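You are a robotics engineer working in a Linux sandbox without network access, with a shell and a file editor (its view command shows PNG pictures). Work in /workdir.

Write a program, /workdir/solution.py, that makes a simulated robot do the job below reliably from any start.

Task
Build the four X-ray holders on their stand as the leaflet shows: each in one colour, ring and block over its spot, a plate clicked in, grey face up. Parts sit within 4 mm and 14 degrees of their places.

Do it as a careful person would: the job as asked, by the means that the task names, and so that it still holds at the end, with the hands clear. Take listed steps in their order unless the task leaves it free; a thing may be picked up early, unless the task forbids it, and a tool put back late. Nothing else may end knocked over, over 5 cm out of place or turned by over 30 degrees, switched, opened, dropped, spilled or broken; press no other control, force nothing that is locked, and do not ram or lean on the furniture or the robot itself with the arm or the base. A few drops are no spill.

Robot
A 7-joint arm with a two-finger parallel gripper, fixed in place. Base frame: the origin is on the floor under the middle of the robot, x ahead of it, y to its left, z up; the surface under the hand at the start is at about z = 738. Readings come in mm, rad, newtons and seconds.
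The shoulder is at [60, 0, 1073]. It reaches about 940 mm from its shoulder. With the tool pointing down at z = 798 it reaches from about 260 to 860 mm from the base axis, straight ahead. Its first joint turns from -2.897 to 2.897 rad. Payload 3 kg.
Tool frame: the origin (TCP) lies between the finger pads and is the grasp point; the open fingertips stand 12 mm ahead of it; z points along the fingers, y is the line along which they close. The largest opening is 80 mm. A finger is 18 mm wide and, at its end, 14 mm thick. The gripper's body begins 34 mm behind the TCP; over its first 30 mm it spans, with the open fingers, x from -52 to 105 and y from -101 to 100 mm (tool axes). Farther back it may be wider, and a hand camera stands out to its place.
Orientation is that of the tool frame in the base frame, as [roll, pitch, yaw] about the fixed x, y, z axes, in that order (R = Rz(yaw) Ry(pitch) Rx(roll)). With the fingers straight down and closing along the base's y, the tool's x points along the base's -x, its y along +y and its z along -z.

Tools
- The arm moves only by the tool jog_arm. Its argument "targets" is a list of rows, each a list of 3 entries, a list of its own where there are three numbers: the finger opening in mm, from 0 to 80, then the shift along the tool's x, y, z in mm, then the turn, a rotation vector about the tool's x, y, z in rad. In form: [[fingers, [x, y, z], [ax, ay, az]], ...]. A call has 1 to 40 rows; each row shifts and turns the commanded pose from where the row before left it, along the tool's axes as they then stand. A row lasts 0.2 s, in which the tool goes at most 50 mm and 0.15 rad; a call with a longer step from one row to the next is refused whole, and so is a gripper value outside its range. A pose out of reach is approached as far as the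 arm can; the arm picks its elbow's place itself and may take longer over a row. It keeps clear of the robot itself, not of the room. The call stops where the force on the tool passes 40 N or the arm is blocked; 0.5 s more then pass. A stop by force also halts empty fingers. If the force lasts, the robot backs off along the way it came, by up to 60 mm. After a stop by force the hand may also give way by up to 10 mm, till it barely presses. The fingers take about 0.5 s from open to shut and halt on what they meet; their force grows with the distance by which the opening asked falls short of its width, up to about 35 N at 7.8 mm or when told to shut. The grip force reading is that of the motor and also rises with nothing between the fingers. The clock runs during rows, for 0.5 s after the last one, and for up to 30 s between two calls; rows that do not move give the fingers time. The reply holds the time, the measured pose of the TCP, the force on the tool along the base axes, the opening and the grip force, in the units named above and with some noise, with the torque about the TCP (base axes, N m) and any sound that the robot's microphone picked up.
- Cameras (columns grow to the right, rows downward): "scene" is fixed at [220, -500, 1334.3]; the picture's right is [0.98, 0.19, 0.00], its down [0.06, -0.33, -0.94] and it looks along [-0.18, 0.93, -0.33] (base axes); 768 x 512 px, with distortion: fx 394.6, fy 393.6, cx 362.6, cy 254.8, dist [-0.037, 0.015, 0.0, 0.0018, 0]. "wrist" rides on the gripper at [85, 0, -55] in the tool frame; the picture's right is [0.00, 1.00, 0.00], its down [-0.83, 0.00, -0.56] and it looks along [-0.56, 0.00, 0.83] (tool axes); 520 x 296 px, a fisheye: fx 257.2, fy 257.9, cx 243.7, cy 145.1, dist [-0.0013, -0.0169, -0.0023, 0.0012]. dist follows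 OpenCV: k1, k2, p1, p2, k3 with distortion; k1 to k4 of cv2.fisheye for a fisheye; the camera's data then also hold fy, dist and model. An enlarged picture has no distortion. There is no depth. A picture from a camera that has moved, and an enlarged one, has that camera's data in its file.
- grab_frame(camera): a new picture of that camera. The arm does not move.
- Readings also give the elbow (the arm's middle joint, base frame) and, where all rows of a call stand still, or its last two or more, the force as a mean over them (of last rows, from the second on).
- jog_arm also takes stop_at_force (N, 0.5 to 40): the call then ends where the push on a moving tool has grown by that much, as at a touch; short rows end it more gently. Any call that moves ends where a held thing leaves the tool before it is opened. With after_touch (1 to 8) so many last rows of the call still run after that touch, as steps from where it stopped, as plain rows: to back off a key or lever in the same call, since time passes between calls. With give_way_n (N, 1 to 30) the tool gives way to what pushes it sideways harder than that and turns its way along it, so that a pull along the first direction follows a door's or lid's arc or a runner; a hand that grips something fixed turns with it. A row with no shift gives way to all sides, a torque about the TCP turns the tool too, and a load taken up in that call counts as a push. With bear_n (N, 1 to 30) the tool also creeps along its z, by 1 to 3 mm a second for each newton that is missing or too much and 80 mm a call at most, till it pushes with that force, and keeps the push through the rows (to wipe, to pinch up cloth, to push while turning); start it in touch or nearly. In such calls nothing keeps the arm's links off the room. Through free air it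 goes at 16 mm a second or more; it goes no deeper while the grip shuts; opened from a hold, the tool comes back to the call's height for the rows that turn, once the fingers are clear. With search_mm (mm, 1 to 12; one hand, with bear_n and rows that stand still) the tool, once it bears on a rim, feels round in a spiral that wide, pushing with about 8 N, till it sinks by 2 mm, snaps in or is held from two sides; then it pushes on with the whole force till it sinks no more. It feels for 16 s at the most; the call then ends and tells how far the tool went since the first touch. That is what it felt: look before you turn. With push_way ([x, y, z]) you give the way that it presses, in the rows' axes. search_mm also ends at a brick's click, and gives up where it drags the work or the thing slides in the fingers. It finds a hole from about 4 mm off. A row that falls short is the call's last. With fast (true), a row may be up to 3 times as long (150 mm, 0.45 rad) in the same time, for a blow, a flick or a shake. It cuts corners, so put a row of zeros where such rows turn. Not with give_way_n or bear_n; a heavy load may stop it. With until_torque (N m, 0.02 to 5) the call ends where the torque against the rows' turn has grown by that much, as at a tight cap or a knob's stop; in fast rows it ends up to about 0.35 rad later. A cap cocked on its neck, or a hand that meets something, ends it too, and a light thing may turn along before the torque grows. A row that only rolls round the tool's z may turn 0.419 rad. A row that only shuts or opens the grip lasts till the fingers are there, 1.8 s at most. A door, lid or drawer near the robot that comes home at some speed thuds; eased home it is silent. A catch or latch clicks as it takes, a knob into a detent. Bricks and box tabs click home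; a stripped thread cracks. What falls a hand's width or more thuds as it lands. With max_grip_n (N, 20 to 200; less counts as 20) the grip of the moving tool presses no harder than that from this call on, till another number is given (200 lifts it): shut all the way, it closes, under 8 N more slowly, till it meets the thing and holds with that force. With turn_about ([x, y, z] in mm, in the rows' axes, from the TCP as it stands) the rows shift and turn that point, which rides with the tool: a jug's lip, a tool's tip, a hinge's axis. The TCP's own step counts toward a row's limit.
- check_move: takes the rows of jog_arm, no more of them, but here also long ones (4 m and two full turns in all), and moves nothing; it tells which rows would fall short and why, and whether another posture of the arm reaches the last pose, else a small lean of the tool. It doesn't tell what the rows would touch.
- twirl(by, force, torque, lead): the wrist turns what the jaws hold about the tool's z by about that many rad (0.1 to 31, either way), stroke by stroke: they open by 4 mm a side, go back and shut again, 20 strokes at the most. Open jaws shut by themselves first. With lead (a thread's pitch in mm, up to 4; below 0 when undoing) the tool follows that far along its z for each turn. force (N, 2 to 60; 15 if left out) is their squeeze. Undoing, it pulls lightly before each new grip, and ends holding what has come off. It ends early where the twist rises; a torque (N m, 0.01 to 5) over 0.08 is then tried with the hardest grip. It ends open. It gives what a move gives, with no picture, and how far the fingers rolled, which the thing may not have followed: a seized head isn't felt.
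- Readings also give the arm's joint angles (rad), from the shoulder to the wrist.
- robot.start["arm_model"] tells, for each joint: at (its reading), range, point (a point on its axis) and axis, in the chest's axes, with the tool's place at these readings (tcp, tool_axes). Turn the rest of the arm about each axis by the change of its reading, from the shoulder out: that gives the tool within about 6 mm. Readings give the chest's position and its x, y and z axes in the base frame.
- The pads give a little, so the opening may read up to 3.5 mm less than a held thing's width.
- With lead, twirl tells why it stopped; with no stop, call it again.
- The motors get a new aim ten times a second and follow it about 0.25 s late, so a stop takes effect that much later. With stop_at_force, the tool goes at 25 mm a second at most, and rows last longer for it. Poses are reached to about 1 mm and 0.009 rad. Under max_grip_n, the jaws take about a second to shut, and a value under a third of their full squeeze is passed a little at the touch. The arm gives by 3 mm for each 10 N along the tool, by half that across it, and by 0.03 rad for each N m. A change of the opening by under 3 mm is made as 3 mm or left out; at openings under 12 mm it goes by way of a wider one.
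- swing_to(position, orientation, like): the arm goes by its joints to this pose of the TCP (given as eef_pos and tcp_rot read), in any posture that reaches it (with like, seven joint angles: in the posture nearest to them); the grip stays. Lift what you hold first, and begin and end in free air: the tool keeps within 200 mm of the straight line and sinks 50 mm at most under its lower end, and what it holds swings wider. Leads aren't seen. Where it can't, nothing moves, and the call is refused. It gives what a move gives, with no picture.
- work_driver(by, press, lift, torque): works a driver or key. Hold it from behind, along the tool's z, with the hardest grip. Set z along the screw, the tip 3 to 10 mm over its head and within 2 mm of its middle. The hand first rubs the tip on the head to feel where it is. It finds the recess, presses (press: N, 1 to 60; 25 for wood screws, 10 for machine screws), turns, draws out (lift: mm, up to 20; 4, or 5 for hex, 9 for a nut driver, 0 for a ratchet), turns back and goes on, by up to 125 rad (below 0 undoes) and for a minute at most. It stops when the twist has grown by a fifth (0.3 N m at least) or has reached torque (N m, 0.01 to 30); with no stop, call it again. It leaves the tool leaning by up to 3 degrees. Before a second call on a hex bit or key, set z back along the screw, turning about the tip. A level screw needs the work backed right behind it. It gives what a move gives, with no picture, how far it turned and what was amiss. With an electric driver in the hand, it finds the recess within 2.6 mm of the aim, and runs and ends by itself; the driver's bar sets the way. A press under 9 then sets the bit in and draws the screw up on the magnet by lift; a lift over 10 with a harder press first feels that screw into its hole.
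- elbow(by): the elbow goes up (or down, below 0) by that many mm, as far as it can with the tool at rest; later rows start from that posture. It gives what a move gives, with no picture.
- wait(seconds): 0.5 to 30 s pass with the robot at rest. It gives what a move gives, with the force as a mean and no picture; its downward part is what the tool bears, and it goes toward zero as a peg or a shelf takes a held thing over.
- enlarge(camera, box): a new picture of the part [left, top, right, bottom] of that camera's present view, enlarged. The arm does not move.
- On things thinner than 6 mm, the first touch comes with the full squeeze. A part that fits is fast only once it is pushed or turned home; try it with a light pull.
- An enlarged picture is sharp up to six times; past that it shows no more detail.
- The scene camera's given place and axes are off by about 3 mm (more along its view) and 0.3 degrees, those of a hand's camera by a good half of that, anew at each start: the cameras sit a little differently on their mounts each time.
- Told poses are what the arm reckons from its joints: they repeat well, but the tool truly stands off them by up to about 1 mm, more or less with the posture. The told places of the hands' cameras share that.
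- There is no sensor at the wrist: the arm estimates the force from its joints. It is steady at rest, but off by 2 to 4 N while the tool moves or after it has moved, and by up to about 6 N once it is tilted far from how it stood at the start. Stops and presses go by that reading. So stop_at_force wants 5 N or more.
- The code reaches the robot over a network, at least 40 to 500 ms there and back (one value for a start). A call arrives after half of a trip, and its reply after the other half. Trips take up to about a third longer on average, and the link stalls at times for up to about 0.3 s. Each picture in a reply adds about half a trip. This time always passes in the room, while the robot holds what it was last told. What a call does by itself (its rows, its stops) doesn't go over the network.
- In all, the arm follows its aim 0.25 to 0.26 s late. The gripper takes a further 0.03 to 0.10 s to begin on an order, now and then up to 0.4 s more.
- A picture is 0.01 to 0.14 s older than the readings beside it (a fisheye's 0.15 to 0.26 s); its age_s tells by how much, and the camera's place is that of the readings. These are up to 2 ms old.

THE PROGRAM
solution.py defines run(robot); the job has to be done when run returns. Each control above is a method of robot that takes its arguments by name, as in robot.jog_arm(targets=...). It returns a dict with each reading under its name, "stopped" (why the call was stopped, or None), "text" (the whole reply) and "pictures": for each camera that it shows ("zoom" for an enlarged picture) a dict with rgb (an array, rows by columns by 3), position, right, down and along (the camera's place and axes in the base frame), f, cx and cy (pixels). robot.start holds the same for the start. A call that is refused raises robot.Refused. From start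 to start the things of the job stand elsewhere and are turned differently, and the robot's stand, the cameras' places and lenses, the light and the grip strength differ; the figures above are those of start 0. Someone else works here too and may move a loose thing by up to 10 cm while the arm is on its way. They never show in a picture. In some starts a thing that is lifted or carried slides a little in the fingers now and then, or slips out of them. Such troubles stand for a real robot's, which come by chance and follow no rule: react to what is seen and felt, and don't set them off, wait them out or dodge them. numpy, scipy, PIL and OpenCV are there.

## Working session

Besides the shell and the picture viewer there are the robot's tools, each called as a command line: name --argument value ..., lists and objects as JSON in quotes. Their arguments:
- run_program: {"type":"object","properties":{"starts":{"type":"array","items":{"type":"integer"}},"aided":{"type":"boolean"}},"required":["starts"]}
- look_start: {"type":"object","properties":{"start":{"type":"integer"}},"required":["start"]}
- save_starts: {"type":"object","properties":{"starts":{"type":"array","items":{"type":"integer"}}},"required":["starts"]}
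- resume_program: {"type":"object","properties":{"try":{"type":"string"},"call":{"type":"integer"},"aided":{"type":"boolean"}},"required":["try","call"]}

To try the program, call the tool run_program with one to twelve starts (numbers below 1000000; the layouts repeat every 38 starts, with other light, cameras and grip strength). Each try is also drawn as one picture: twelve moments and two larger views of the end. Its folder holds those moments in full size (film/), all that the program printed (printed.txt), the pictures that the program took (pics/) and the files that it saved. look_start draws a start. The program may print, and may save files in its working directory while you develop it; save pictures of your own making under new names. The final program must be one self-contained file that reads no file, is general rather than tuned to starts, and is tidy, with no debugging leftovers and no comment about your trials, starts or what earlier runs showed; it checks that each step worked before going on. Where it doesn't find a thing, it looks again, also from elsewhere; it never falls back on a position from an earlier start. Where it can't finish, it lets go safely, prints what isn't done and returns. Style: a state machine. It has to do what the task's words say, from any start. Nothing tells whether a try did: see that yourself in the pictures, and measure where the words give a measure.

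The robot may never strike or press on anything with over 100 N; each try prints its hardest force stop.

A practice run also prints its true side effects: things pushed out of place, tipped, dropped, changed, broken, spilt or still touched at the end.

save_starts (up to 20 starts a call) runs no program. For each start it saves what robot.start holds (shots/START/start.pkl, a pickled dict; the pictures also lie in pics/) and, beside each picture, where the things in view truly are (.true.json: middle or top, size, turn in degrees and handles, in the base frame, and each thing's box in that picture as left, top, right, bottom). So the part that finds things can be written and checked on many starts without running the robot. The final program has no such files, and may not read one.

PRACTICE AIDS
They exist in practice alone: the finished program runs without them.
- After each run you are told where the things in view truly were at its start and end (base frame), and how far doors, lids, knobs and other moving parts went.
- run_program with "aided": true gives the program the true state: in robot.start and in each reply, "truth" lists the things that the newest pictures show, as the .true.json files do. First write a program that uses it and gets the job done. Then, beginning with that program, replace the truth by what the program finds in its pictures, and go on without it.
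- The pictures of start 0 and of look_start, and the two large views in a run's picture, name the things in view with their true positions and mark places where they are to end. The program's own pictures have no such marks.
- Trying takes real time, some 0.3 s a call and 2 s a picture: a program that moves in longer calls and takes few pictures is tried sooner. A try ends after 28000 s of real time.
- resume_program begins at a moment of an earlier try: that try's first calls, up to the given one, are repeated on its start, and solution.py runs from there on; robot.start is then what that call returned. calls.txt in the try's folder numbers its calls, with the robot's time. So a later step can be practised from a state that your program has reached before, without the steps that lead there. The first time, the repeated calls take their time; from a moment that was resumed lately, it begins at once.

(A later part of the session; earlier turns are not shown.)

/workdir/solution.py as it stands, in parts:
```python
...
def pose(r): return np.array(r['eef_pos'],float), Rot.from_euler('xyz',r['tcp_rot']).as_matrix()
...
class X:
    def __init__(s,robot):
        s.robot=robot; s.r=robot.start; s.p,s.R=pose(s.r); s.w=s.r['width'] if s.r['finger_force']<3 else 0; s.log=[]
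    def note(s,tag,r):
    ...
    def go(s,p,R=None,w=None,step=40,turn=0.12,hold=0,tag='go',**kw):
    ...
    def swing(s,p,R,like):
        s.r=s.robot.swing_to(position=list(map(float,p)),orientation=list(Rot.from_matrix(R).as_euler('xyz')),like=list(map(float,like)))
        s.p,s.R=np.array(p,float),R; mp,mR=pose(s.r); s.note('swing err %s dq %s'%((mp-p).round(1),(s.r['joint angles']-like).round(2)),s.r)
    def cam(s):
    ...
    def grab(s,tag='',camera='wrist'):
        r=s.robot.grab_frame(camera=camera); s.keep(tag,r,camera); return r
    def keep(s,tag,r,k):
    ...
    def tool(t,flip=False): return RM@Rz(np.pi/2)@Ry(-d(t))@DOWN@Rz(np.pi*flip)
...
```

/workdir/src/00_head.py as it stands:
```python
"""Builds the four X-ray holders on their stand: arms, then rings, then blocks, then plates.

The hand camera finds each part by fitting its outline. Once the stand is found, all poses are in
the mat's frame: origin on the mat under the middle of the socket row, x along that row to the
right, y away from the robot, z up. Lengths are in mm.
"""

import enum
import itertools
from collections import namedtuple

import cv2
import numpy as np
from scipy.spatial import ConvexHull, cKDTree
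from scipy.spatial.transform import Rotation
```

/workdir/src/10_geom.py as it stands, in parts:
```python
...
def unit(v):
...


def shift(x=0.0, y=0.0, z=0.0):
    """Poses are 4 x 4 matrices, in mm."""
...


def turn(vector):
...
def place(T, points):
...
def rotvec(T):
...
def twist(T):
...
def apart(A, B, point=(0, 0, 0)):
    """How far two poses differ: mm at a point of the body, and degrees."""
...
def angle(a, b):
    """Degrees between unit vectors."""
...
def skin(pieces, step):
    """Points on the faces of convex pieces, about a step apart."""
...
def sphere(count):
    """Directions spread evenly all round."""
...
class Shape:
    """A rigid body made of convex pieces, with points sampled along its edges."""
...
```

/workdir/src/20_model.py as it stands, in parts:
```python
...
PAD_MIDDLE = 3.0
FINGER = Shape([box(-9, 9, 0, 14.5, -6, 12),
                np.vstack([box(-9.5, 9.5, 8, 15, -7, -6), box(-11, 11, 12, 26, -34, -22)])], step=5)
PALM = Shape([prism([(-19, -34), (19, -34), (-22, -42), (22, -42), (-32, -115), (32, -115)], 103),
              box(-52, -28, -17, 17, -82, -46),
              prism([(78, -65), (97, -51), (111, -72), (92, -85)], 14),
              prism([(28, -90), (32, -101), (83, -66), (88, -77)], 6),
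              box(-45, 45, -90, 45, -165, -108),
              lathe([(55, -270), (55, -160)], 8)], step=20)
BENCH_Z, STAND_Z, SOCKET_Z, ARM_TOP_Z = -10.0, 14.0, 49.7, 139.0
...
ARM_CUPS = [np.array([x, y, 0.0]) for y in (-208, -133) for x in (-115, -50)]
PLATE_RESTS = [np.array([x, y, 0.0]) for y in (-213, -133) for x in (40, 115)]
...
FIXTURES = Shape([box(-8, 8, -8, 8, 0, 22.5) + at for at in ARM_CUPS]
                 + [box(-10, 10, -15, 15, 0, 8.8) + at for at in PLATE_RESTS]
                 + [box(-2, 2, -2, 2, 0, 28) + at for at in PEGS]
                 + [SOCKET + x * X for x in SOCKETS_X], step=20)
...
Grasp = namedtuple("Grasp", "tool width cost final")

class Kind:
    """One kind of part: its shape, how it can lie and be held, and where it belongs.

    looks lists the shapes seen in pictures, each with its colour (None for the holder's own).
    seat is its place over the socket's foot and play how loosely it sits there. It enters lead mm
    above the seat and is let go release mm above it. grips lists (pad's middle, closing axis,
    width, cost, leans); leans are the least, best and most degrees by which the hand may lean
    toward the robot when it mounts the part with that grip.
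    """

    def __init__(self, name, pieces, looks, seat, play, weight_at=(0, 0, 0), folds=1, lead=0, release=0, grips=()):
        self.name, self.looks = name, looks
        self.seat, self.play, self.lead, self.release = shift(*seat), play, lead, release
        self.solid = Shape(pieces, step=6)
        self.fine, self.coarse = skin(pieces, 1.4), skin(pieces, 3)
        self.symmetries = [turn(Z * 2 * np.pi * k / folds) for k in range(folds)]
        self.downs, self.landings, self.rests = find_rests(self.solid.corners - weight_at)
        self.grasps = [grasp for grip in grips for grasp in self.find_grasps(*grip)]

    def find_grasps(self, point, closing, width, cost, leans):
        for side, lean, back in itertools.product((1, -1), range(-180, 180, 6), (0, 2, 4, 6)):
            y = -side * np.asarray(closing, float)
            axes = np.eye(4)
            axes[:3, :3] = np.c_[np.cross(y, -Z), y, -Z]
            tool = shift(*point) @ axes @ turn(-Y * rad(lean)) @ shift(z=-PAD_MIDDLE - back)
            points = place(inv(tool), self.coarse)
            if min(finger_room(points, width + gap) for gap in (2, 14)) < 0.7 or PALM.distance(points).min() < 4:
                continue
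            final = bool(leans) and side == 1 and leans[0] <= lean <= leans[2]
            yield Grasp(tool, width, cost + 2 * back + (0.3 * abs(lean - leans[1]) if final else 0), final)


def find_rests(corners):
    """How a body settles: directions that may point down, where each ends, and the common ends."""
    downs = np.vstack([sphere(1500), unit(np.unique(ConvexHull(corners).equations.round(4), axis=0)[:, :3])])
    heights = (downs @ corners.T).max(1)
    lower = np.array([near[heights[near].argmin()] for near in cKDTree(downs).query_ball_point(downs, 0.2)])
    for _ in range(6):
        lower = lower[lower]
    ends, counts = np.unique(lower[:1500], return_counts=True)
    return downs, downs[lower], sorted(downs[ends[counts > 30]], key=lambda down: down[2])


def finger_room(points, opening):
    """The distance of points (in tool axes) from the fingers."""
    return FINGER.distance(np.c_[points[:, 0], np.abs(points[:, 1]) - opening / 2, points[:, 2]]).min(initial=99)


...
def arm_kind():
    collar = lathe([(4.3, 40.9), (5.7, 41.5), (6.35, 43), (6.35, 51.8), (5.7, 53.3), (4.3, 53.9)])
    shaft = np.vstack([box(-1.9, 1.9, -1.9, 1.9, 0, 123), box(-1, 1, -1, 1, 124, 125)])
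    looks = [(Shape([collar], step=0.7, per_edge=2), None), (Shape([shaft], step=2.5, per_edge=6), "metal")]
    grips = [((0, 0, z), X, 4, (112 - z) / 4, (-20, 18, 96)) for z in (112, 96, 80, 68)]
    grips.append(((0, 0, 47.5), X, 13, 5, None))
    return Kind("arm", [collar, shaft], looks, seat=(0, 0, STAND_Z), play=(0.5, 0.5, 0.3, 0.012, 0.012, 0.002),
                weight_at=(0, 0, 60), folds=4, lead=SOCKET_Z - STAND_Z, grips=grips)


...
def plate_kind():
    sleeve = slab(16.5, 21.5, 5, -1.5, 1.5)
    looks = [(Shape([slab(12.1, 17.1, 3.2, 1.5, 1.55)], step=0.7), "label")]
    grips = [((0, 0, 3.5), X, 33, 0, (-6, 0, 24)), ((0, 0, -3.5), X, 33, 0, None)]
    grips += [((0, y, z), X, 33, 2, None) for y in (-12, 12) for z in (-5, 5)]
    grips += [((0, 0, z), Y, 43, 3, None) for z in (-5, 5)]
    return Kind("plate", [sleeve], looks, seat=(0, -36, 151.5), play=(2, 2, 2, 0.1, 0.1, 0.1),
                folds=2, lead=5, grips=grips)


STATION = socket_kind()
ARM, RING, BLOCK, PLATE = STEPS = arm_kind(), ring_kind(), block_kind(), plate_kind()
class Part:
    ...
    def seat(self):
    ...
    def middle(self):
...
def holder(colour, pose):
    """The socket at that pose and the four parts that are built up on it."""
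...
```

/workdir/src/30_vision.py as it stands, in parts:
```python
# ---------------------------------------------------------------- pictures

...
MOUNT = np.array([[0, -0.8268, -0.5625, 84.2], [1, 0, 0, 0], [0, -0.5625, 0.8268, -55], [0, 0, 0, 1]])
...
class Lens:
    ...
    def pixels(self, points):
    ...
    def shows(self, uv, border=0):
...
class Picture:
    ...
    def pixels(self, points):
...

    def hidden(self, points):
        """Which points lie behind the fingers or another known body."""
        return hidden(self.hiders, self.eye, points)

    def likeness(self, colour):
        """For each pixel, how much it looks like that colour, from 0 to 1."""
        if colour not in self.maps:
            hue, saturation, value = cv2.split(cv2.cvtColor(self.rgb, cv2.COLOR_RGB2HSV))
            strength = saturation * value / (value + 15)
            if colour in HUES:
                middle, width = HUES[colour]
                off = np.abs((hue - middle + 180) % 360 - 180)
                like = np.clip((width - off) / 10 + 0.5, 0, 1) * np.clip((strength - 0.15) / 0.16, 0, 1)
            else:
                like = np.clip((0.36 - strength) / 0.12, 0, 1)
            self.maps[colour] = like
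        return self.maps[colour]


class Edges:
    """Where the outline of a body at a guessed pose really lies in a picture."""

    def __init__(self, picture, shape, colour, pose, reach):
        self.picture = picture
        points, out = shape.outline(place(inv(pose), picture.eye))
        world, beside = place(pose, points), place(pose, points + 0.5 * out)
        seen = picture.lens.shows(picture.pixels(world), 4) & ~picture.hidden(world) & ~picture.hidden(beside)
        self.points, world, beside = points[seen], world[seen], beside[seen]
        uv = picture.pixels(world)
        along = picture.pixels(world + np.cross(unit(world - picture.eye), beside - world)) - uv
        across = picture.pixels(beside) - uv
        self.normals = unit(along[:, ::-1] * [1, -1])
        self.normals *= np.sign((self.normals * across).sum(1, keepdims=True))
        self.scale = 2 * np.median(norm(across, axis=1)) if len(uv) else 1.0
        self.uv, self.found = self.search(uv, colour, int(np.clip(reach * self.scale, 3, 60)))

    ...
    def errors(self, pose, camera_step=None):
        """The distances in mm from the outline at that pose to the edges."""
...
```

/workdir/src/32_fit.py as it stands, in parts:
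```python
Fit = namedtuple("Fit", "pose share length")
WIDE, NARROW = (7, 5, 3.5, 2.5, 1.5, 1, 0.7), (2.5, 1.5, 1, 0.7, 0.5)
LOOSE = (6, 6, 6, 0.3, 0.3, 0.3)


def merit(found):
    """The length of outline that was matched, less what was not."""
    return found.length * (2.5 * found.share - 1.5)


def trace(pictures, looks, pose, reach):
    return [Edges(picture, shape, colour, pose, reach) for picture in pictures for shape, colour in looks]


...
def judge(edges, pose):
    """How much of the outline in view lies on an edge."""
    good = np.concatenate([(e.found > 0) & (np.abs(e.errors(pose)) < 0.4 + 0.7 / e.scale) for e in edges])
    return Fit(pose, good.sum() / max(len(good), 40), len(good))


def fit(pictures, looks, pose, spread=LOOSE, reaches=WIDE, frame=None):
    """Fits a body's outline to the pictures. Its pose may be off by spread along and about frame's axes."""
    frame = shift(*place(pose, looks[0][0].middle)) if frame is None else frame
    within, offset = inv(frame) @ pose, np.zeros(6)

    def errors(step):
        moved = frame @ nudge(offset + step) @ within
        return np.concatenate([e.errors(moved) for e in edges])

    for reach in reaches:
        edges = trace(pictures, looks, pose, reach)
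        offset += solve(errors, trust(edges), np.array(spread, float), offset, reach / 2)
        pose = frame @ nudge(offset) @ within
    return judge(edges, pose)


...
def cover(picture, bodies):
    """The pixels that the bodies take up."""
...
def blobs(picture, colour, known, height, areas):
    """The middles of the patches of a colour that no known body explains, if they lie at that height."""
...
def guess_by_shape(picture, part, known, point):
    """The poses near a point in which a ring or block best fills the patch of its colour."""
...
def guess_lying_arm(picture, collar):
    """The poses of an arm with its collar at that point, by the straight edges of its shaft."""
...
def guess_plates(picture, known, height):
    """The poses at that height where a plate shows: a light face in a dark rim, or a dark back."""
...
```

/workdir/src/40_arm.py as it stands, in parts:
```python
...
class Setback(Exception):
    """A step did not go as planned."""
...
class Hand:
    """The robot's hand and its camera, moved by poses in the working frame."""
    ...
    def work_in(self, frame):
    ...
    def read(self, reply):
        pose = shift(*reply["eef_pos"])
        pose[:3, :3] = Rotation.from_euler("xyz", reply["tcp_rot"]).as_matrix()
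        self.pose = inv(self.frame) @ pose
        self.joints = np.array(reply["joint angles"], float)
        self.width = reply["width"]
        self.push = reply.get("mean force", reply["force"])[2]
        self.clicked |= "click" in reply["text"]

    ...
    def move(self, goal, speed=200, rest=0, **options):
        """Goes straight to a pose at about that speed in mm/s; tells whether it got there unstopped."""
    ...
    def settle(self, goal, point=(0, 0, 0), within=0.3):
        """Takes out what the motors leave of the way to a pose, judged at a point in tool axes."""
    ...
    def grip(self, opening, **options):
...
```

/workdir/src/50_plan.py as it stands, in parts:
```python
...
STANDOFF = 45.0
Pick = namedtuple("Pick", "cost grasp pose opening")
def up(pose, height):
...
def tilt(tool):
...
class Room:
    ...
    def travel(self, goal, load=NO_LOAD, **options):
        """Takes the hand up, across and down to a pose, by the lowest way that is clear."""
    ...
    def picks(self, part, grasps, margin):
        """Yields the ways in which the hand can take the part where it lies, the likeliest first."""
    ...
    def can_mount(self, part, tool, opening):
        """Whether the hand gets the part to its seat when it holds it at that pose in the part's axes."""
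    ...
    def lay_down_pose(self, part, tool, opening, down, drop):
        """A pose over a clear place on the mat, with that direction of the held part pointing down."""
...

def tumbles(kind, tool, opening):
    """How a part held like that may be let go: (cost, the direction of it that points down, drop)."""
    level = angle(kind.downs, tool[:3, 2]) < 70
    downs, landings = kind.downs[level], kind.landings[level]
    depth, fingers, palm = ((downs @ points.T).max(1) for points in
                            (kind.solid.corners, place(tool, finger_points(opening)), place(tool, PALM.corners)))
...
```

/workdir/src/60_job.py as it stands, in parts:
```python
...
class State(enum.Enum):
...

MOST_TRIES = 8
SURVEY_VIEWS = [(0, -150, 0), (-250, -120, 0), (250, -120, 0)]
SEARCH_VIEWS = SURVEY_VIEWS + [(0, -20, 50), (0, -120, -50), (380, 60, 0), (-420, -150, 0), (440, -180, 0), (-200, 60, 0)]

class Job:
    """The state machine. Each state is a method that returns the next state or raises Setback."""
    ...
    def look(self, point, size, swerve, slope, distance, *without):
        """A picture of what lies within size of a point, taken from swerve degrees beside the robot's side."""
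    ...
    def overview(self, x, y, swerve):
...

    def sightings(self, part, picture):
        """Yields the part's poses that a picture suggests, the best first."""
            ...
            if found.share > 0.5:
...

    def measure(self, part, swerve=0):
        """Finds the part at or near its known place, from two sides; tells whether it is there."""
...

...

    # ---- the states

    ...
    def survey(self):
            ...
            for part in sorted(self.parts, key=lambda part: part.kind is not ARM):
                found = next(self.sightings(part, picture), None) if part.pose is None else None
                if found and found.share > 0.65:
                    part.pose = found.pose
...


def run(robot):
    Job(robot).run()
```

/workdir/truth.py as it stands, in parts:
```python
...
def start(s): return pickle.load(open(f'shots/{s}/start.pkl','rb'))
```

```bash
cd /workdir && python3 - <<'EOF'
p='/workdir/src/20_model.py'; s=open(p).read()
a=s.index('class Kind:'); b=s.index('    def find_grasps')
s=s[:a]+'''class Kind:
    """One kind of part: its shape, how it can lie and be held, and where it belongs.

    looks lists the shapes seen in pictures, each with its colour (None for the holder's own).
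    seat is its place over the socket's foot. play is how loosely it sits there and slack how far
    a guess of its pose may be off, along and about its axes. It enters lead mm above the seat and
    is let go release mm above it. grips lists (pad's middle, closing axis, width, cost, leans);
    leans are the least, best and most degrees by which the hand may lean toward the robot when it
    mounts the part by that grip. It is easiest to take with bottom down and back off the robot.
    """

    def __init__(self, name, pieces, looks, seat, play, slack=(6, 6, 6, 0.3, 0.3, 0.3), weight_at=(0, 0, 0),
                 folds=1, lead=0, release=0, grips=(), bottom=-Z, back=Y):
        self.name, self.looks, self.seat, self.play, self.slack = name, looks, shift(*seat), play, slack
        self.lead, self.release, self.bottom, self.back = lead, release, bottom, back
        self.solid = Shape(pieces, step=6)
        self.fine, self.coarse = skin(pieces, 1.4), skin(pieces, 3)
        self.symmetries = [turn(Z * 2 * np.pi * k / folds) for k in range(folds)]
        self.downs, self.landings, self.doubts, self.rests = find_rests(self.solid.corners - weight_at)
        self.grasps = [grasp for grip in grips for grasp in self.find_grasps(*grip)]

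'''+s[b:]
a=s.index('def find_rests'); b=s.index('def finger_room')
s=s[:a]+'''def find_rests(corners):
    """How a body settles: directions that may point down, where each ends and how doubtful that is, and the usual ends."""
    downs = np.vstack([sphere(1500), unit(np.unique(ConvexHull(corners).equations.round(4), axis=0)[:, :3])])
    heights, neighbours = (downs @ corners.T).max(1), cKDTree(downs).query_ball_point(downs, 0.2)
    lower = np.array([near[heights[near].argmin()] for near in neighbours])
    for _ in range(6):
        lower = lower[lower]
    doubts = np.array([(downs[lower[near]] @ downs[end] < 0.7).mean() for near, end in zip(neighbours, lower)])
    ends, counts = np.unique(lower[:1500], return_counts=True)
    return downs, downs[lower], doubts, list(downs[ends[counts > 50]])


'''+s[b:]
s=s.replace('''weight_at=(0, 0, 60), folds=4, lead=SOCKET_Z - STAND_Z, grips=grips)''','''slack=(3, 3, 3, 0.06, 0.06, 0.002), weight_at=(0, 0, 60), folds=4, lead=SOCKET_Z - STAND_Z,
                grips=grips, bottom=Y, back=-Z)''')
s=s.replace('''play=(2, 2, 2, 0.1, 0.1, 0.1),
                folds=2,''','''play=(2, 2, 2, 0.1, 0.1, 0.1),
                slack=(6, 6, 3, 0.05, 0.05, 0.3), folds=2,''')
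open(p,'w').write(s)

p='/workdir/src/30_vision.py'; s=open(p).read()
s=s.replace('''    def __init__(self, picture, shape, colour, pose, reach):
        self.picture = picture
''','''    def __init__(self, picture, shape, colour, pose, reach, hiders):
        self.picture, self.colour = picture, colour
''')
s=s.replace('''        seen = picture.lens.shows(picture.pixels(world), 4) & ~picture.hidden(world) & ~picture.hidden(beside)
''','''        seen = picture.lens.shows(picture.pixels(world), 4)
        seen &= ~hidden(hiders, picture.eye, np.vstack([world, beside])).reshape(2, -1).any(0)
''')
a=s.index('    def hidden(self'); b=s.index('    def likeness')
s=s[:a]+s[b:]
open(p,'w').write(s)

p='/workdir/src/32_fit.py'; s=open(p).read()
s=s.replace('''LOOSE = (6, 6, 6, 0.3, 0.3, 0.3)
''','')
s=s.replace('''    return [Edges(picture, shape, colour, pose, reach) for picture in pictures for shape, colour in looks]
''','''    return [Edges(picture, shape, colour, pose, reach,
                  picture.hiders + [(other, pose) for other, _ in looks if other is not shape])
            for picture in pictures for shape, colour in looks]
''')
s=s.replace('''    """How much of the outline in view lies on an edge."""
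    good = np.concatenate([(e.found > 0) & (np.abs(e.errors(pose)) < 0.4 + 0.7 / e.scale) for e in edges])
    return Fit(pose, good.sum() / max(len(good), 40), len(good))
''','''    """How much of the outline in view lies on an edge, with each colour counting alike."""
    good = {}
    for e in edges:
        good.setdefault(e.colour, []).extend((e.found > 0) & (np.abs(e.errors(pose)) < 0.4 + 0.7 / e.scale))
    return Fit(pose, np.mean([sum(on) / max(len(on), 20) for on in good.values()]), sum(map(len, good.values())))
''')
s=s.replace('def fit(pictures, looks, pose, spread=LOOSE, reaches=WIDE, frame=None):','def fit(pictures, looks, pose, spread, reaches=WIDE, frame=None):')
s=s.replace('frame = shift(*place(pose, looks[0][0].middle)) if frame is None else frame','frame = pose @ shift(*looks[0][0].middle) if frame is None else frame')
s=s.rstrip()+'''


def guesses(picture, part):
    """Yields lists of poses that the picture suggests for a loose part, the usual places first."""
    kind, known = part.kind, cover(picture, [body for body in picture.hiders if body[0] is not FIXTURES] + [(SOCKETS, np.eye(4))])
    if kind is ARM:
        yield [shift(*cup) for cup in ARM_CUPS]
        for point in blobs(picture, part.colour, known, 6, (60, 330)):
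            yield guess_lying_arm(picture, point)
    elif kind is PLATE:
        taken = [pose for shape, pose in picture.hiders if shape is kind.solid]
        yield [shift(*rest + 10.4 * Z) for rest in PLATE_RESTS if all(norm(pose[:3, 3] - rest) > 25 for pose in taken)]
        yield guess_plates(picture, known, 1.5)
    else:
        for point in blobs(picture, part.colour, known, 10, (250, 5000)):
            yield guess_by_shape(picture, part, known, point)


def fit_loose(pictures, part, pose):
    return fit(pictures, part.looks, pose, part.kind.slack)


def fit_seated(pictures, part):
    return fit(pictures, part.looks, part.seat(), part.kind.play, NARROW, part.seat())


'''
open(p,'w').write(s)
p='/workdir/src/32_fit.py'; s=open(p).read()
s=s.replace("cover(picture, [body for body in picture.hiders if body[0] is not FIXTURES] + [(SOCKETS, np.eye(4))])","cover(picture, picture.hiders)")
open(p,'w').write(s)

p='/workdir/src/60_job.py'; s=open(p).read()
a=s.index('    def sightings'); b=s.index('    # ---- the states')
s=s[:a]+'''    def measure(self, part, swerve):
        """Finds a loose part at or near its known place, from two sides; tells whether it is there."""
        kind = part.kind
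        slope = 48 if kind is ARM and part.pose[2, 2] > 0.7 else 28
        pictures = [self.look(part.middle(), kind.solid.radius + 22, swerve + side, slope, 220, part) for side in (-25, 25)]
        found = fit_loose(pictures, part, part.pose)
        if found.share < SURE:
            others = [fit_loose(pictures, part, seen.pose) for seen in sightings(pictures[1], part)]
            found = max([found] + others, key=merit)
        part.pose = found.pose if found.share > LIKELY else None
        return part.pose is not None

    def measure_held(self, picture):
        """The pose of the part in the tool's axes; it may have slid or swung between the fingers."""
        part, pads = self.part, picture.tool @ shift(z=PAD_MIDDLE)
        best = None
        for swing, slide in sorted(itertools.product(range(-60, 61, 6), (0, 6, 12)), key=lambda s: abs(s[0]) + s[1]):
            guess = up(pads @ turn(Y * rad(swing)) @ shift(z=-PAD_MIDDLE) @ self.held, -slide)
            found = fit([picture], part.looks, guess, IN_HAND, WIDE[1:] + (0.5,), pads)
            best = found if best is None or merit(found) > merit(best) else best
            if best.share > SURE:
                break
        if best.share < LIKELY:
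            raise Setback("it does not show in the fingers")
        return inv(picture.tool) @ best.pose

    def check_hold(self):
        if not -3 < self.hand.width - self.pick.grasp.width < 2:
            raise Setback("it is not in the fingers")

    def is_seated(self, part, pictures):
        """Measures the part near its seat and tells whether it sits there."""
        kind = part.kind
        found = fit_seated(pictures, part)
        if found.share < SURE:
            higher = [fit_loose(pictures, part, up(part.seat(), height)) for height in np.arange(0, kind.lead + 5, 7)]
            found = max([found] + higher, key=merit)
        part.pose = found.pose if found.share > LIKELY else None
        length, degrees = apart(found.pose, part.seat())
        return found.share > LIKELY and length < (1.3 if kind is PLATE else 2.5) and degrees < 9

'''+s[b:]
s=s.replace('self.sightings(part, picture)','sightings(picture, part)').replace('found.share > 0.65','found.share > LIKELY')
s=s.replace('''MOST_TRIES = 8
''','''MOST_TRIES = 8
IN_HAND = (3, 0.5, 3, 0.015, 0.15, 0.03)
''')
a=s.index('\n\ndef run(robot)')
s=s[:a]+'''
    def choose(self):
        """The next part in the leaflet's order; one that gave trouble waits for the others of its step."""
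        for kind in STEPS:
            ready = [part for before, part in zip(self.parts, self.parts[1:])
                     if part.kind is kind and before.done and not part.done and part.tries < MOST_TRIES]
            if ready:
                self.part = min(ready, key=lambda part: (part.tries // 3, -1e3 if part.pose is None else part.middle()[1]))
                self.part.tries += 1
                return State.LOCATE
        self.part = None
        return State.PARK

    def locate(self):
        part = self.part
        swerve = (0, 0, 45, -45)[part.tries % 4]
        return State.PLAN if part.pose is not None and self.measure(part, swerve) else State.SEARCH

    def search(self):
        part = self.part
        for view in SEARCH_VIEWS:
            for seen in itertools.islice(sightings(self.overview(*view), part), 2):
                part.pose = seen.pose
                if self.measure(part, view[2]):
                    return State.PLAN
        part.tries += 2
        raise Setback("it is nowhere to be seen")

    def plan(self):
        """Chooses a grip that can mount the part, or else one that can lay it down better."""
        part, room = self.part, self.room(self.part)
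        margin = 1.2 if part.tries < 4 else 0.0
        at_seat = self.room(*(other for other in self.parts if other.colour == part.colour and (other.done or other is part)))
        grasps = [g for g in part.kind.grasps if g.final and at_seat.can_mount(part, g.tool, g.width + 10)]
        self.pick = min(itertools.islice(room.picks(part, grasps, margin), 12), key=lambda pick: pick.cost, default=None)
        self.tumble = None
        if self.pick:
            return State.GRASP
        for cost, grasp, down, drop in tumbles(part):
            self.pick = next(room.picks(part, [grasp], margin), None)
            self.tumble = self.pick and room.lay_down_pose(part, grasp.tool, self.pick.opening, down, drop)
            if self.tumble is not None:
                return State.GRASP
        part.tries += 2
        raise Setback("there is no room to grip it")

    def grasp(self):
        hand, part, pick = self.hand, self.part, self.pick
        hand.grip(pick.opening, max_grip_n=20 if part.kind is PLATE else 200)
        self.room().travel(pick.pose @ pick.grasp.tool @ shift(z=-STANDOFF))
        picture = self.photo(part.middle() + (part.kind.solid.radius + 5) * sphere(30), part)
        found = fit([picture], part.looks, pick.pose, (0.7, 0.7, 0.7, 0.01, 0.01, 0.01), NARROW)
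        if found.share < LIKELY or apart(found.pose, pick.pose, pick.grasp.tool[:3, 3])[0] > 3:
            raise Setback("it has moved")
        if not hand.move(found.pose @ pick.grasp.tool, 25, rest=1, stop_at_force=8):
            raise Setback("the fingers met something")
        hand.grip(0)
        self.held = inv(hand.pose) @ found.pose
        self.check_hold()
        hand.go(up(hand.aim, 35), 50)
        self.check_hold()
        return State.ALIGN if self.tumble is None else State.LAY_DOWN

    def lay_down(self):
        hand, part, goal = self.hand, self.part, self.tumble @ inv(self.held)
        self.room(part).travel(up(goal, 25), place(self.held, part.kind.coarse))
        self.check_hold()
        hand.move(goal, 25, stop_at_force=6)
        part.pose = hand.pose @ self.held
        self.let_go()
        return State.CHOOSE

    def let_go(self):
        hand = self.hand
        hand.grip(min(hand.width + 10, 80))
        self.held = None
        hand.go(up(hand.aim, 30), 100)

    def align(self):
        """Brings the part over its seat by the way in which it is seen to lie in the fingers."""
        hand, part, kind = self.hand, self.part, self.part.kind
        room = self.room(part)
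        room.travel(up(part.seat() @ inv(self.held), kind.lead + 22), place(self.held, kind.coarse))
        for _ in range(4):
            self.check_hold()
            corners = np.vstack([place(pose, kind.solid.corners * 1.15) for pose in (hand.pose @ self.held, up(part.seat(), kind.lead - 15))])
            picture = self.photo(corners, part, part.base)
            self.held = self.measure_held(picture)
            over = up(part.seat() @ inv(self.held), kind.lead + 5)
            length, degrees = apart(hand.pose, over)
            hand.go(over, 60, rest=2)
            if length < 2.5 and degrees < 3:
                hand.settle(up(over, -3), self.held[:3, 3])
                return State.INSERT
        raise Setback("it does not keep still in the fingers")

    def insert(self):
        hand, part, kind = self.hand, self.part, self.part.kind
        end = up(part.seat() @ inv(self.held), kind.release)
        goal = up(hand.aim, end[2, 3] - hand.pose[2, 3] - 2)
        hand.move(goal, 25, rest=1, stop_at_force=10)
        if hand.pose[2, 3] - end[2, 3] > 3:
            raise Setback("it does not go in")
        self.let_go()
        return State.VERIFY

    def verify(self):
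        part = self.part
        mounted = [other for other in self.parts if other.colour == part.colour and (other.done or other is part)]
        part.pose = part.seat()
        pictures = [self.look(place(mounted[0].pose, [0, -15, 95]), 75, side, 52, 205, *mounted) for side in (-30, 30)]
        hiders = [picture.hiders for picture in pictures]
        for other in mounted[1:]:
            for picture, rest in zip(pictures, hiders):
                picture.hiders = rest + [(o.kind.solid, o.pose) for o in mounted if o is not other and o.pose is not None]
            other.done = self.is_seated(other, pictures)
        return State.CHOOSE

    def recover(self):
        hand = self.hand
        hand.grip(min(hand.width + 10, 80))
        hand.move(up(hand.aim, 50), 100)
        self.held = None
        return State.CHOOSE if self.parts else State.FIND_STAND

    def park(self):
        self.hand.move(up(self.hand.aim, max(0, 280 - self.hand.aim[2, 3])))
        return State.DONE
'''+s[a:]
open(p,'w').write(s)

p='/workdir/src/32_fit.py'; s=open(p).read()
s=s.replace('''

def merit(''','''LIKELY, SURE = 0.65, 0.82


def merit(''',1)
s=s.rstrip()+'''


def sightings(picture, part):
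    """Yields fits of a loose part at the places where the picture seems to show it."""
    for poses in guesses(picture, part):
        fits = sorted((fit_loose([picture], part, pose) for pose in poses), key=merit, reverse=True)
        for k, found in enumerate(fits):
            if found.share > 0.55 and all(sum(apart(found.pose, other.pose)) > 12 for other in fits[:k]):
                yield found


'''
open(p,'w').write(s)
p='/workdir/src/50_plan.py'; s=open(p).read()
a=s.index('def tumbles')
s=s[:a]+'''def tumbles(part):
    """Ways to take a part and let it settle better: (cost, grasp, its direction to point down, drop)."""
    kind, options = part.kind, []
    depths = (kind.downs @ kind.solid.corners.T).max(1)
    outcomes = 3 * angle(kind.landings, kind.bottom) + 0.7 * angle(kind.downs, kind.landings) + 300 * kind.doubts
    for grasp in kind.grasps:
        if min(tilt(part.pose @ symmetry @ grasp.tool) for symmetry in kind.symmetries) < 75:
            downs = kind.downs @ grasp.tool[:3, :3]
            fingers = (np.c_[downs[:, 0], np.abs(downs[:, 1]), downs[:, 2]] @ (FINGER.corners + Y * (grasp.width / 2 + 5)).T).max(1)
            drops = np.maximum(0, np.maximum(fingers, (downs @ PALM.corners.T).max(1) + 6) - depths)
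            costs = outcomes + 1.5 * drops + 0.3 * angle(downs, Z) + 1000 * (downs[:, 2] < 0.3)
            k = costs.argmin()
            options.append((costs[k] + 2 * grasp.cost, grasp, kind.downs[k], drops[k]))
    return sorted(options, key=lambda option: option[0])


'''
open(p,'w').write(s)
EOF
cat > src/90_dev.py <<'EOF'


# ================= development logging =================
import pickle, time, traceback
np.set_printoptions(suppress=True, linewidth=200, precision=2)
LOG = []
OPT = dict(verbose=1, stop=None, resume=None)
def fmt(T): return '%s r%s' % (T[:3, 3].round(2), np.degrees(rotvec(T)).round(1))
class Spy:
    def __init__(s, robot): s.r = robot; s.start = robot.start; s.Refused = robot.Refused; s.n = OPT.get('call', 0); s.last = robot.start; s.truth = robot.start.get('truth')
    def __getattr__(s, name):
        def f(**kw):
            s.n += 1
            r = getattr(s.r, name)(**kw)
            if r.get('truth'): s.truth = r['truth']
            if name in ('grab_frame', 'enlarge'): s.data = list(r['pictures'].values())[0]
            else: s.last = r
            return r
        return f
_photo = Hand.photo
def photo(self, points=None):
    p = _photo(self, points); d = dict(self.robot.data); d['rgb'] = cv2.imencode('.png', np.ascontiguousarray(d['rgb']))[1]
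    p.entry = dict(data=d, frame=self.frame, mount=self.mount, white=self.white, width=self.width, n=self.robot.n, fits=[], snap=snap(JOB), state=JOB.now, part=str(JOB.part))
    LOG.append(p.entry); p.index = len(LOG) - 1
    return p
Hand.photo = photo
_call = Hand.call
def call(self, control, **kw):
    ok = _call(self, control, **kw); r = self.robot.last
    extra = [l for l in r['text'].split('\n') if l.split(':')[0] not in BASEKEYS]
    if OPT['verbose'] > 1 or not ok or extra or (OPT['verbose'] and JOB.now in ('INSERT', 'PRESS')):
        print('    #%d %s t%.1f at %s F%s w%.1f %s %s' % (self.robot.n, control, r['clock'], self.pose[:3, 3].round(1), (np.array(r['force']) @ self.frame[:3, :3]).round(1), r['width'], r['stopped'] or '', extra or ''))
    return ok
Hand.call = call
BASEKEYS = ['clock', 'eef_pos', 'tcp_rot', 'force', 'moment', 'width', 'finger_force', 'joint angles', 'elbow', 'chest position', 'chest axes', 'mean force']
_fit = fit
def fit(pictures, looks, *a, **k):
    f = _fit(pictures, looks, *a, **k)
    name = next((k.name for k in STEPS + (STATION,) if k.looks[0][0] is looks[0][0]), 'stand')
    for p in pictures:
        if hasattr(p, 'entry'): p.entry['fits'].append((name, looks[0][1], f.pose, f.share, f.length))
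    FITS.append((name, looks[0][1], [getattr(p, 'index', -1) for p in pictures], f))
    return f
FITS = []
def snap(j):
    return dict(parts=[(p.kind.name, p.colour, None if p.pose is None else p.pose.tolist(), bool(p.done), p.tries) for p in j.parts],
                frame=j.hand.frame.tolist(), mount=j.hand.mount.tolist(), aim=j.hand.aim.tolist(), opening=j.hand.opening,
                part=j.parts.index(j.part) if j.part in j.parts else None, held=None if j.held is None else j.held.tolist(),
                width=j.pick.grasp.width if j.pick else 0)
def restore(j, s):
    j.hand.work_in(np.array(s['frame'])); j.hand.mount = np.array(s['mount']); j.hand.aim = np.array(s['aim']); j.hand.opening = s['opening']
    j.parts = [p for k, c, T, d, t in s['parts'] if k == 'socket' for p in holder(c, np.array(T))]
    for p, (k, c, T, d, t) in zip(j.parts, s['parts']): p.pose, p.done, p.tries = None if T is None else np.array(T), d, t
    j.part = None if s['part'] is None else j.parts[s['part']]
    j.held = None if s['held'] is None else np.array(s['held'])
    j.pick = Pick(0, Grasp(np.eye(4) if j.held is None else inv(j.held), s['width'], 0, True), None, 0)
SNAPS = []
class Stop(Exception): pass
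def wrap(name):
    inner = getattr(Job, name.lower())
    def outer(self):
        self.now = name; t = time.process_time(); n = self.hand.robot.n; FITS.clear(); SNAPS.append((n, name, snap(self)))
        if OPT['stop'] and OPT['stop'](self, name): raise Stop
        try: return inner(self)
        finally:
            if name != 'CHOOSE':
                print('%s %s calls %d-%d t%.0f cpu %.1f' % (name, self.part or '', n, self.hand.robot.n, self.hand.robot.last.get('clock', 0), time.process_time() - t))
            groups = {}
            for k, c, idx, f in FITS: groups.setdefault((k, c, tuple(idx)), []).append(f)
            for (k, c, idx), fs in groups.items():
                f = max(fs, key=merit); print('    fit %s %s pics %s x%d share %.2f n%d %s' % (c, k, list(idx), len(fs), f.share, f.length, fmt(f.pose)))
            if name == 'PLAN' and self.pick:
                g = self.pick.grasp; print('    pick cost %.1f opening %.0f tilt %.0f pad %s dir %s tumble %s' % (self.pick.cost, self.pick.opening, tilt(self.pick.pose @ g.tool), place(g.tool, 3 * Z).round(1), g.tool[:3, 2].round(2), self.tumble is not None and fmt(self.tumble)))
            if name == 'ALIGN' and self.held is not None: print('    held vs grasp', fmt(self.pick.grasp.tool @ self.held), 'seat', fmt(self.part.seat()), 'now', fmt(self.hand.pose @ self.held))
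            if name in ('VERIFY', 'LOCATE', 'SEARCH', 'ALIGN') and self.hand.robot.truth and self.part:
                for t in self.hand.robot.truth:
                    c = place(inv(self.hand.frame), t['centre']); p = self.part; T = self.hand.pose @ self.held if self.held is not None else p.pose
                    if t['name'].endswith(p.kind.name) and (t['name'].startswith(p.colour) or p.kind is PLATE and (T is None or norm(c - T[:3, 3]) < 30)):
                        print('    TRUTH', c.round(1), 'tilt', t['tilt'], 'mine', None if T is None else place(T, p.kind.solid.middle).round(1))
    setattr(Job, name.lower(), outer)
for _s in State:
    if hasattr(Job, _s.name.lower()): wrap(_s.name)
def run(robot):
    global JOB
    LOG.clear(); SNAPS.clear()
    JOB = Job(Spy(robot)); JOB.now = ''
    try:
        if OPT['resume']:
            name, s = OPT['resume']; restore(JOB, s); JOB.hand.photo()
            if OPT.get('script'): OPT['script'](JOB)
            else:
                JOB.find_stand = lambda: State[name]; JOB.run()
        else: JOB.run()
    except Stop: print('STOPPED by dev')
    except Exception: print(traceback.format_exc())
    finally:
        print('frame', twist(JOB.hand.frame).round(4).tolist(), 'mount', twist(inv(MOUNT) @ JOB.hand.mount).round(4).tolist())
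        pickle.dump(dict(log=LOG, snaps=SNAPS), open('log.pkl', 'wb'))
EOF
cat > build.py <<'EOF'
"""build.py [final] [stop=EXPR] [resume=RUN:CALL] [v=N] [script=FILE]"""
import sys,glob,pickle
a=dict((x.split('=',1)+[''])[:2] for x in sys.argv[1:])
s=''.join(open(f).read().rstrip('\n')+('\n\n' if f.endswith('00_head.py') else '\n\n\n') for f in sorted(glob.glob('/workdir/src/[0-7][0-9]_*.py'))).rstrip()+'\n'
if 'final' not in a:
    s+=open('/workdir/src/90_dev.py').read()
    if 'stop' in a: s+="OPT['stop']=lambda j,name: %s\n"%a['stop']
    if 'v' in a: s+="OPT['verbose']=%s\n"%a['v']
    if 'resume' in a:
        run,n=a['resume'].split(':'); S=pickle.load(open(glob.glob(f'/workdir/runs/{run}*/log.pkl')[0],'rb'))['snaps']
        n,name,snap=[x for x in S if x[0]==int(n)][0]; print('resume',n,name)
        s+="OPT['resume']=%r; OPT['call']=%d\n"%((name,snap),n)
    if 'script' in a: s+=open(a['script']).read()+"\nOPT['script']=globals().get('script')\n"
open('/workdir/solution.py','w').write(s); compile(s,'s','exec'); print(s.count('\n'),'lines')
EOF
python3 build.py "stop=name=='LOCATE' and j.part.kind is RING or j.setbacks>2"
```

```text
1455 lines
```

run_program --starts '[0]' --aided true

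```text
start 0: the program ran to its end; ended at 163 s after 114 calls; force stops 0; side effects: none; picture: runs/009_start0/film.png
truly, at the start (base frame, mm): teal collared arm middle [525.0, 470.0, 810.0], turned -45.0 degrees; teal aiming ring middle [789.0, 370.0, 757.0], turned -45.0 degrees; teal holder block middle [669.0, 149.0, 749.0], turned -69.0 degrees; orange collared arm middle [473.0, 417.0, 810.0], turned -45.0 degrees; orange aiming ring middle [461.0, 748.0, 757.0], turned -38.0 degrees; orange holder block middle [689.0, 277.0, 754.0], turned 27.0 degrees; purple collared arm middle [479.0, 516.0, 810.0], turned -45.0 degrees; purple aiming ring middle [884.0, 251.0, 753.0], turned -177.0 degrees; purple holder block middle [347.0, 537.0, 754.0], turned -41.0 degrees; green collared arm middle [426.0, 463.0, 810.0], turned -45.0 degrees; green aiming ring middle [438.0, 629.0, 757.0], turned 81.0 degrees; green holder block middle [300.0, 608.0, 754.0], turned -87.0 degrees; sleeved plate middle [589.0, 407.0, 758.0], turned -45.0 degrees; sleeved plate middle [533.0, 350.0, 758.0], turned -45.0 degrees; sleeved plate middle [643.0, 354.0, 758.0], turned -45.0 degrees; sleeved plate middle [586.0, 297.0, 758.0], turned -45.0 degrees
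truly, at the end (base frame, mm): teal collared arm middle [525.0, 470.0, 810.0], turned -45.0 degrees; teal aiming ring middle [789.0, 370.0, 757.0], turned -45.0 degrees; teal holder block middle [669.0, 149.0, 749.0], turned -69.0 degrees; orange collared arm middle [473.0, 417.0, 810.0], turned -45.0 degrees; orange aiming ring middle [461.0, 748.0, 757.0], turned -38.0 degrees; orange holder block middle [689.0, 277.0, 754.0], turned 27.0 degrees; purple collared arm middle [479.0, 516.0, 810.0], turned -45.0 degrees; purple aiming ring middle [884.0, 251.0, 753.0], turned -177.0 degrees; purple holder block middle [347.0, 537.0, 754.0], turned -41.0 degrees; green collared arm middle [738.0, 447.0, 824.0], turned -45.0 degrees; green aiming ring middle [438.0, 629.0, 757.0], turned 81.0 degrees; green holder block middle [300.0, 608.0, 754.0], turned -87.0 degrees; sleeved plate middle [589.0, 407.0, 758.0], turned -45.0 degrees; sleeved plate middle [533.0, 350.0, 758.0], turned -45.0 degrees; sleeved plate middle [643.0, 354.0, 758.0], turned -45.0 degrees; sleeved plate middle [586.0, 297.0, 758.0], turned -45.0 degrees
urn about the tool's z of: [2.094, -3.84]"]
    #89 jog_arm t134.2 at [ 220.5 -185.5  310.4] F[ 0.8 -1.6  1.1] w23.9  ["joints allow a turn about the tool's z of: [2.094, -3.84]"]
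    #92 jog_arm t138.1 at [ 65.4 -15.5 132.2] F[2.3 1.1 0.3] w23.9  ["joints allow a turn about the tool's z of: [1.745, -4.538]"]
    #95 jog_arm t141.3 at [ 98.9 -28.2 131.9] F[1.6 1.2 1.7] w23.9  ["joints allow a turn about the tool's z of: [2.443, -4.014]"]
    #98 jog_arm t145.4 at [ 52.6 -69.1 310.7] F[ 0.6 -0.4  0.2] w23.9  ["joints allow a turn about the tool's z of: [3.142, -2.793]"]
    #101 jog_arm t150.3 at [ -58.4 -162.   311. ] F[ 0.1 -1.6  1. ] w23.9  ["joints allow a turn about the tool's z of: [1.222, -5.061]"]
    #104 jog_arm t154.3 at [107.8  -7.2 171.3] F[2.3 0.1 0.9] w23.9  ["joints allow a turn about the tool's z of: [1.396, -4.538]"]
    #107 jog_arm t156.9 at [118.2 -17.8 171.7] F[2.  0.4 0. ] w23.9  ["joints allow a turn about the tool's z of: [1.745, -4.363]"]
    #110 jog_arm t160.1 at [108.2  -7.4 163. ] F[2.7 1.1 1.9] w23.9  ["joints allow a turn about the tool's z of: [1.396, -4.538]"]
    #113 jog_arm t162.7 at [118.8 -17.1 163.3] F[1.3 1.7 0.5] w23.9  ["joints allow a turn about the tool's z of: [1.745, -4.363]"]
SEARCH the green holder's arm calls 81-114 t163 cpu 3.8
    fit green arm pics [23] x4 share 0.46 n82 [-115.14 -133.09   -0.02] r[-0.   0.1 -0. ]
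    fit green arm pics [24] x4 share 0.48 n108 [ -50.05 -132.82   -0.14] r[ 0.3 -0.2 -0. ]
    fit green arm pics [25] x9 share 0.79 n125 [ 95.8   75.01 -32.93] r[34.9  4.5 15.4]
    fit green arm pics [26, 27] x1 share 0.25 n359 [ 95.84  74.88 -32.39] r[35.1  5.  15.5]
    fit green arm pics [27] x9 share 0.00 n0 [-115. -208.    0.] r[0. 0. 0.]
    fit green arm pics [28] x4 share 0.48 n96 [-115.1  -133.01   -0.2 ] r[ 0.   0.4 -0. ]
    fit green arm pics [29] x9 share 0.68 n144 [126.8    9.42 -10.23] r[ 36.1  77.2 109.9]
    fit green arm pics [30, 31] x1 share 0.21 n333 [126.44   9.71 -10.21] r[ 35.5  77.9 110.2]
    fit green arm pics [31] x9 share 0.00 n0 [-115. -208.    0.] r[0. 0. 0.]
    fit green arm pics [32, 33] x1 share 0.23 n329 [125.48   9.16  17.52] r[ 51.8 110.2  86. ]
    fit green arm pics [33] x9 share 0.00 n0 [-115. -208.    0.] r[0. 0. 0.]
    TRUTH [118.8  -0.6  75.2] tilt 0 mine None
SEARCH, the green holder's arm: there is no place to look from
STOPPED by dev
frame [654.0512, 531.005, 748.8086, 0.0, 0.0001, -0.7803] mount [1.6212, 0.7213, -0.7925, 0.0005, 0.001, -0.0005]
```

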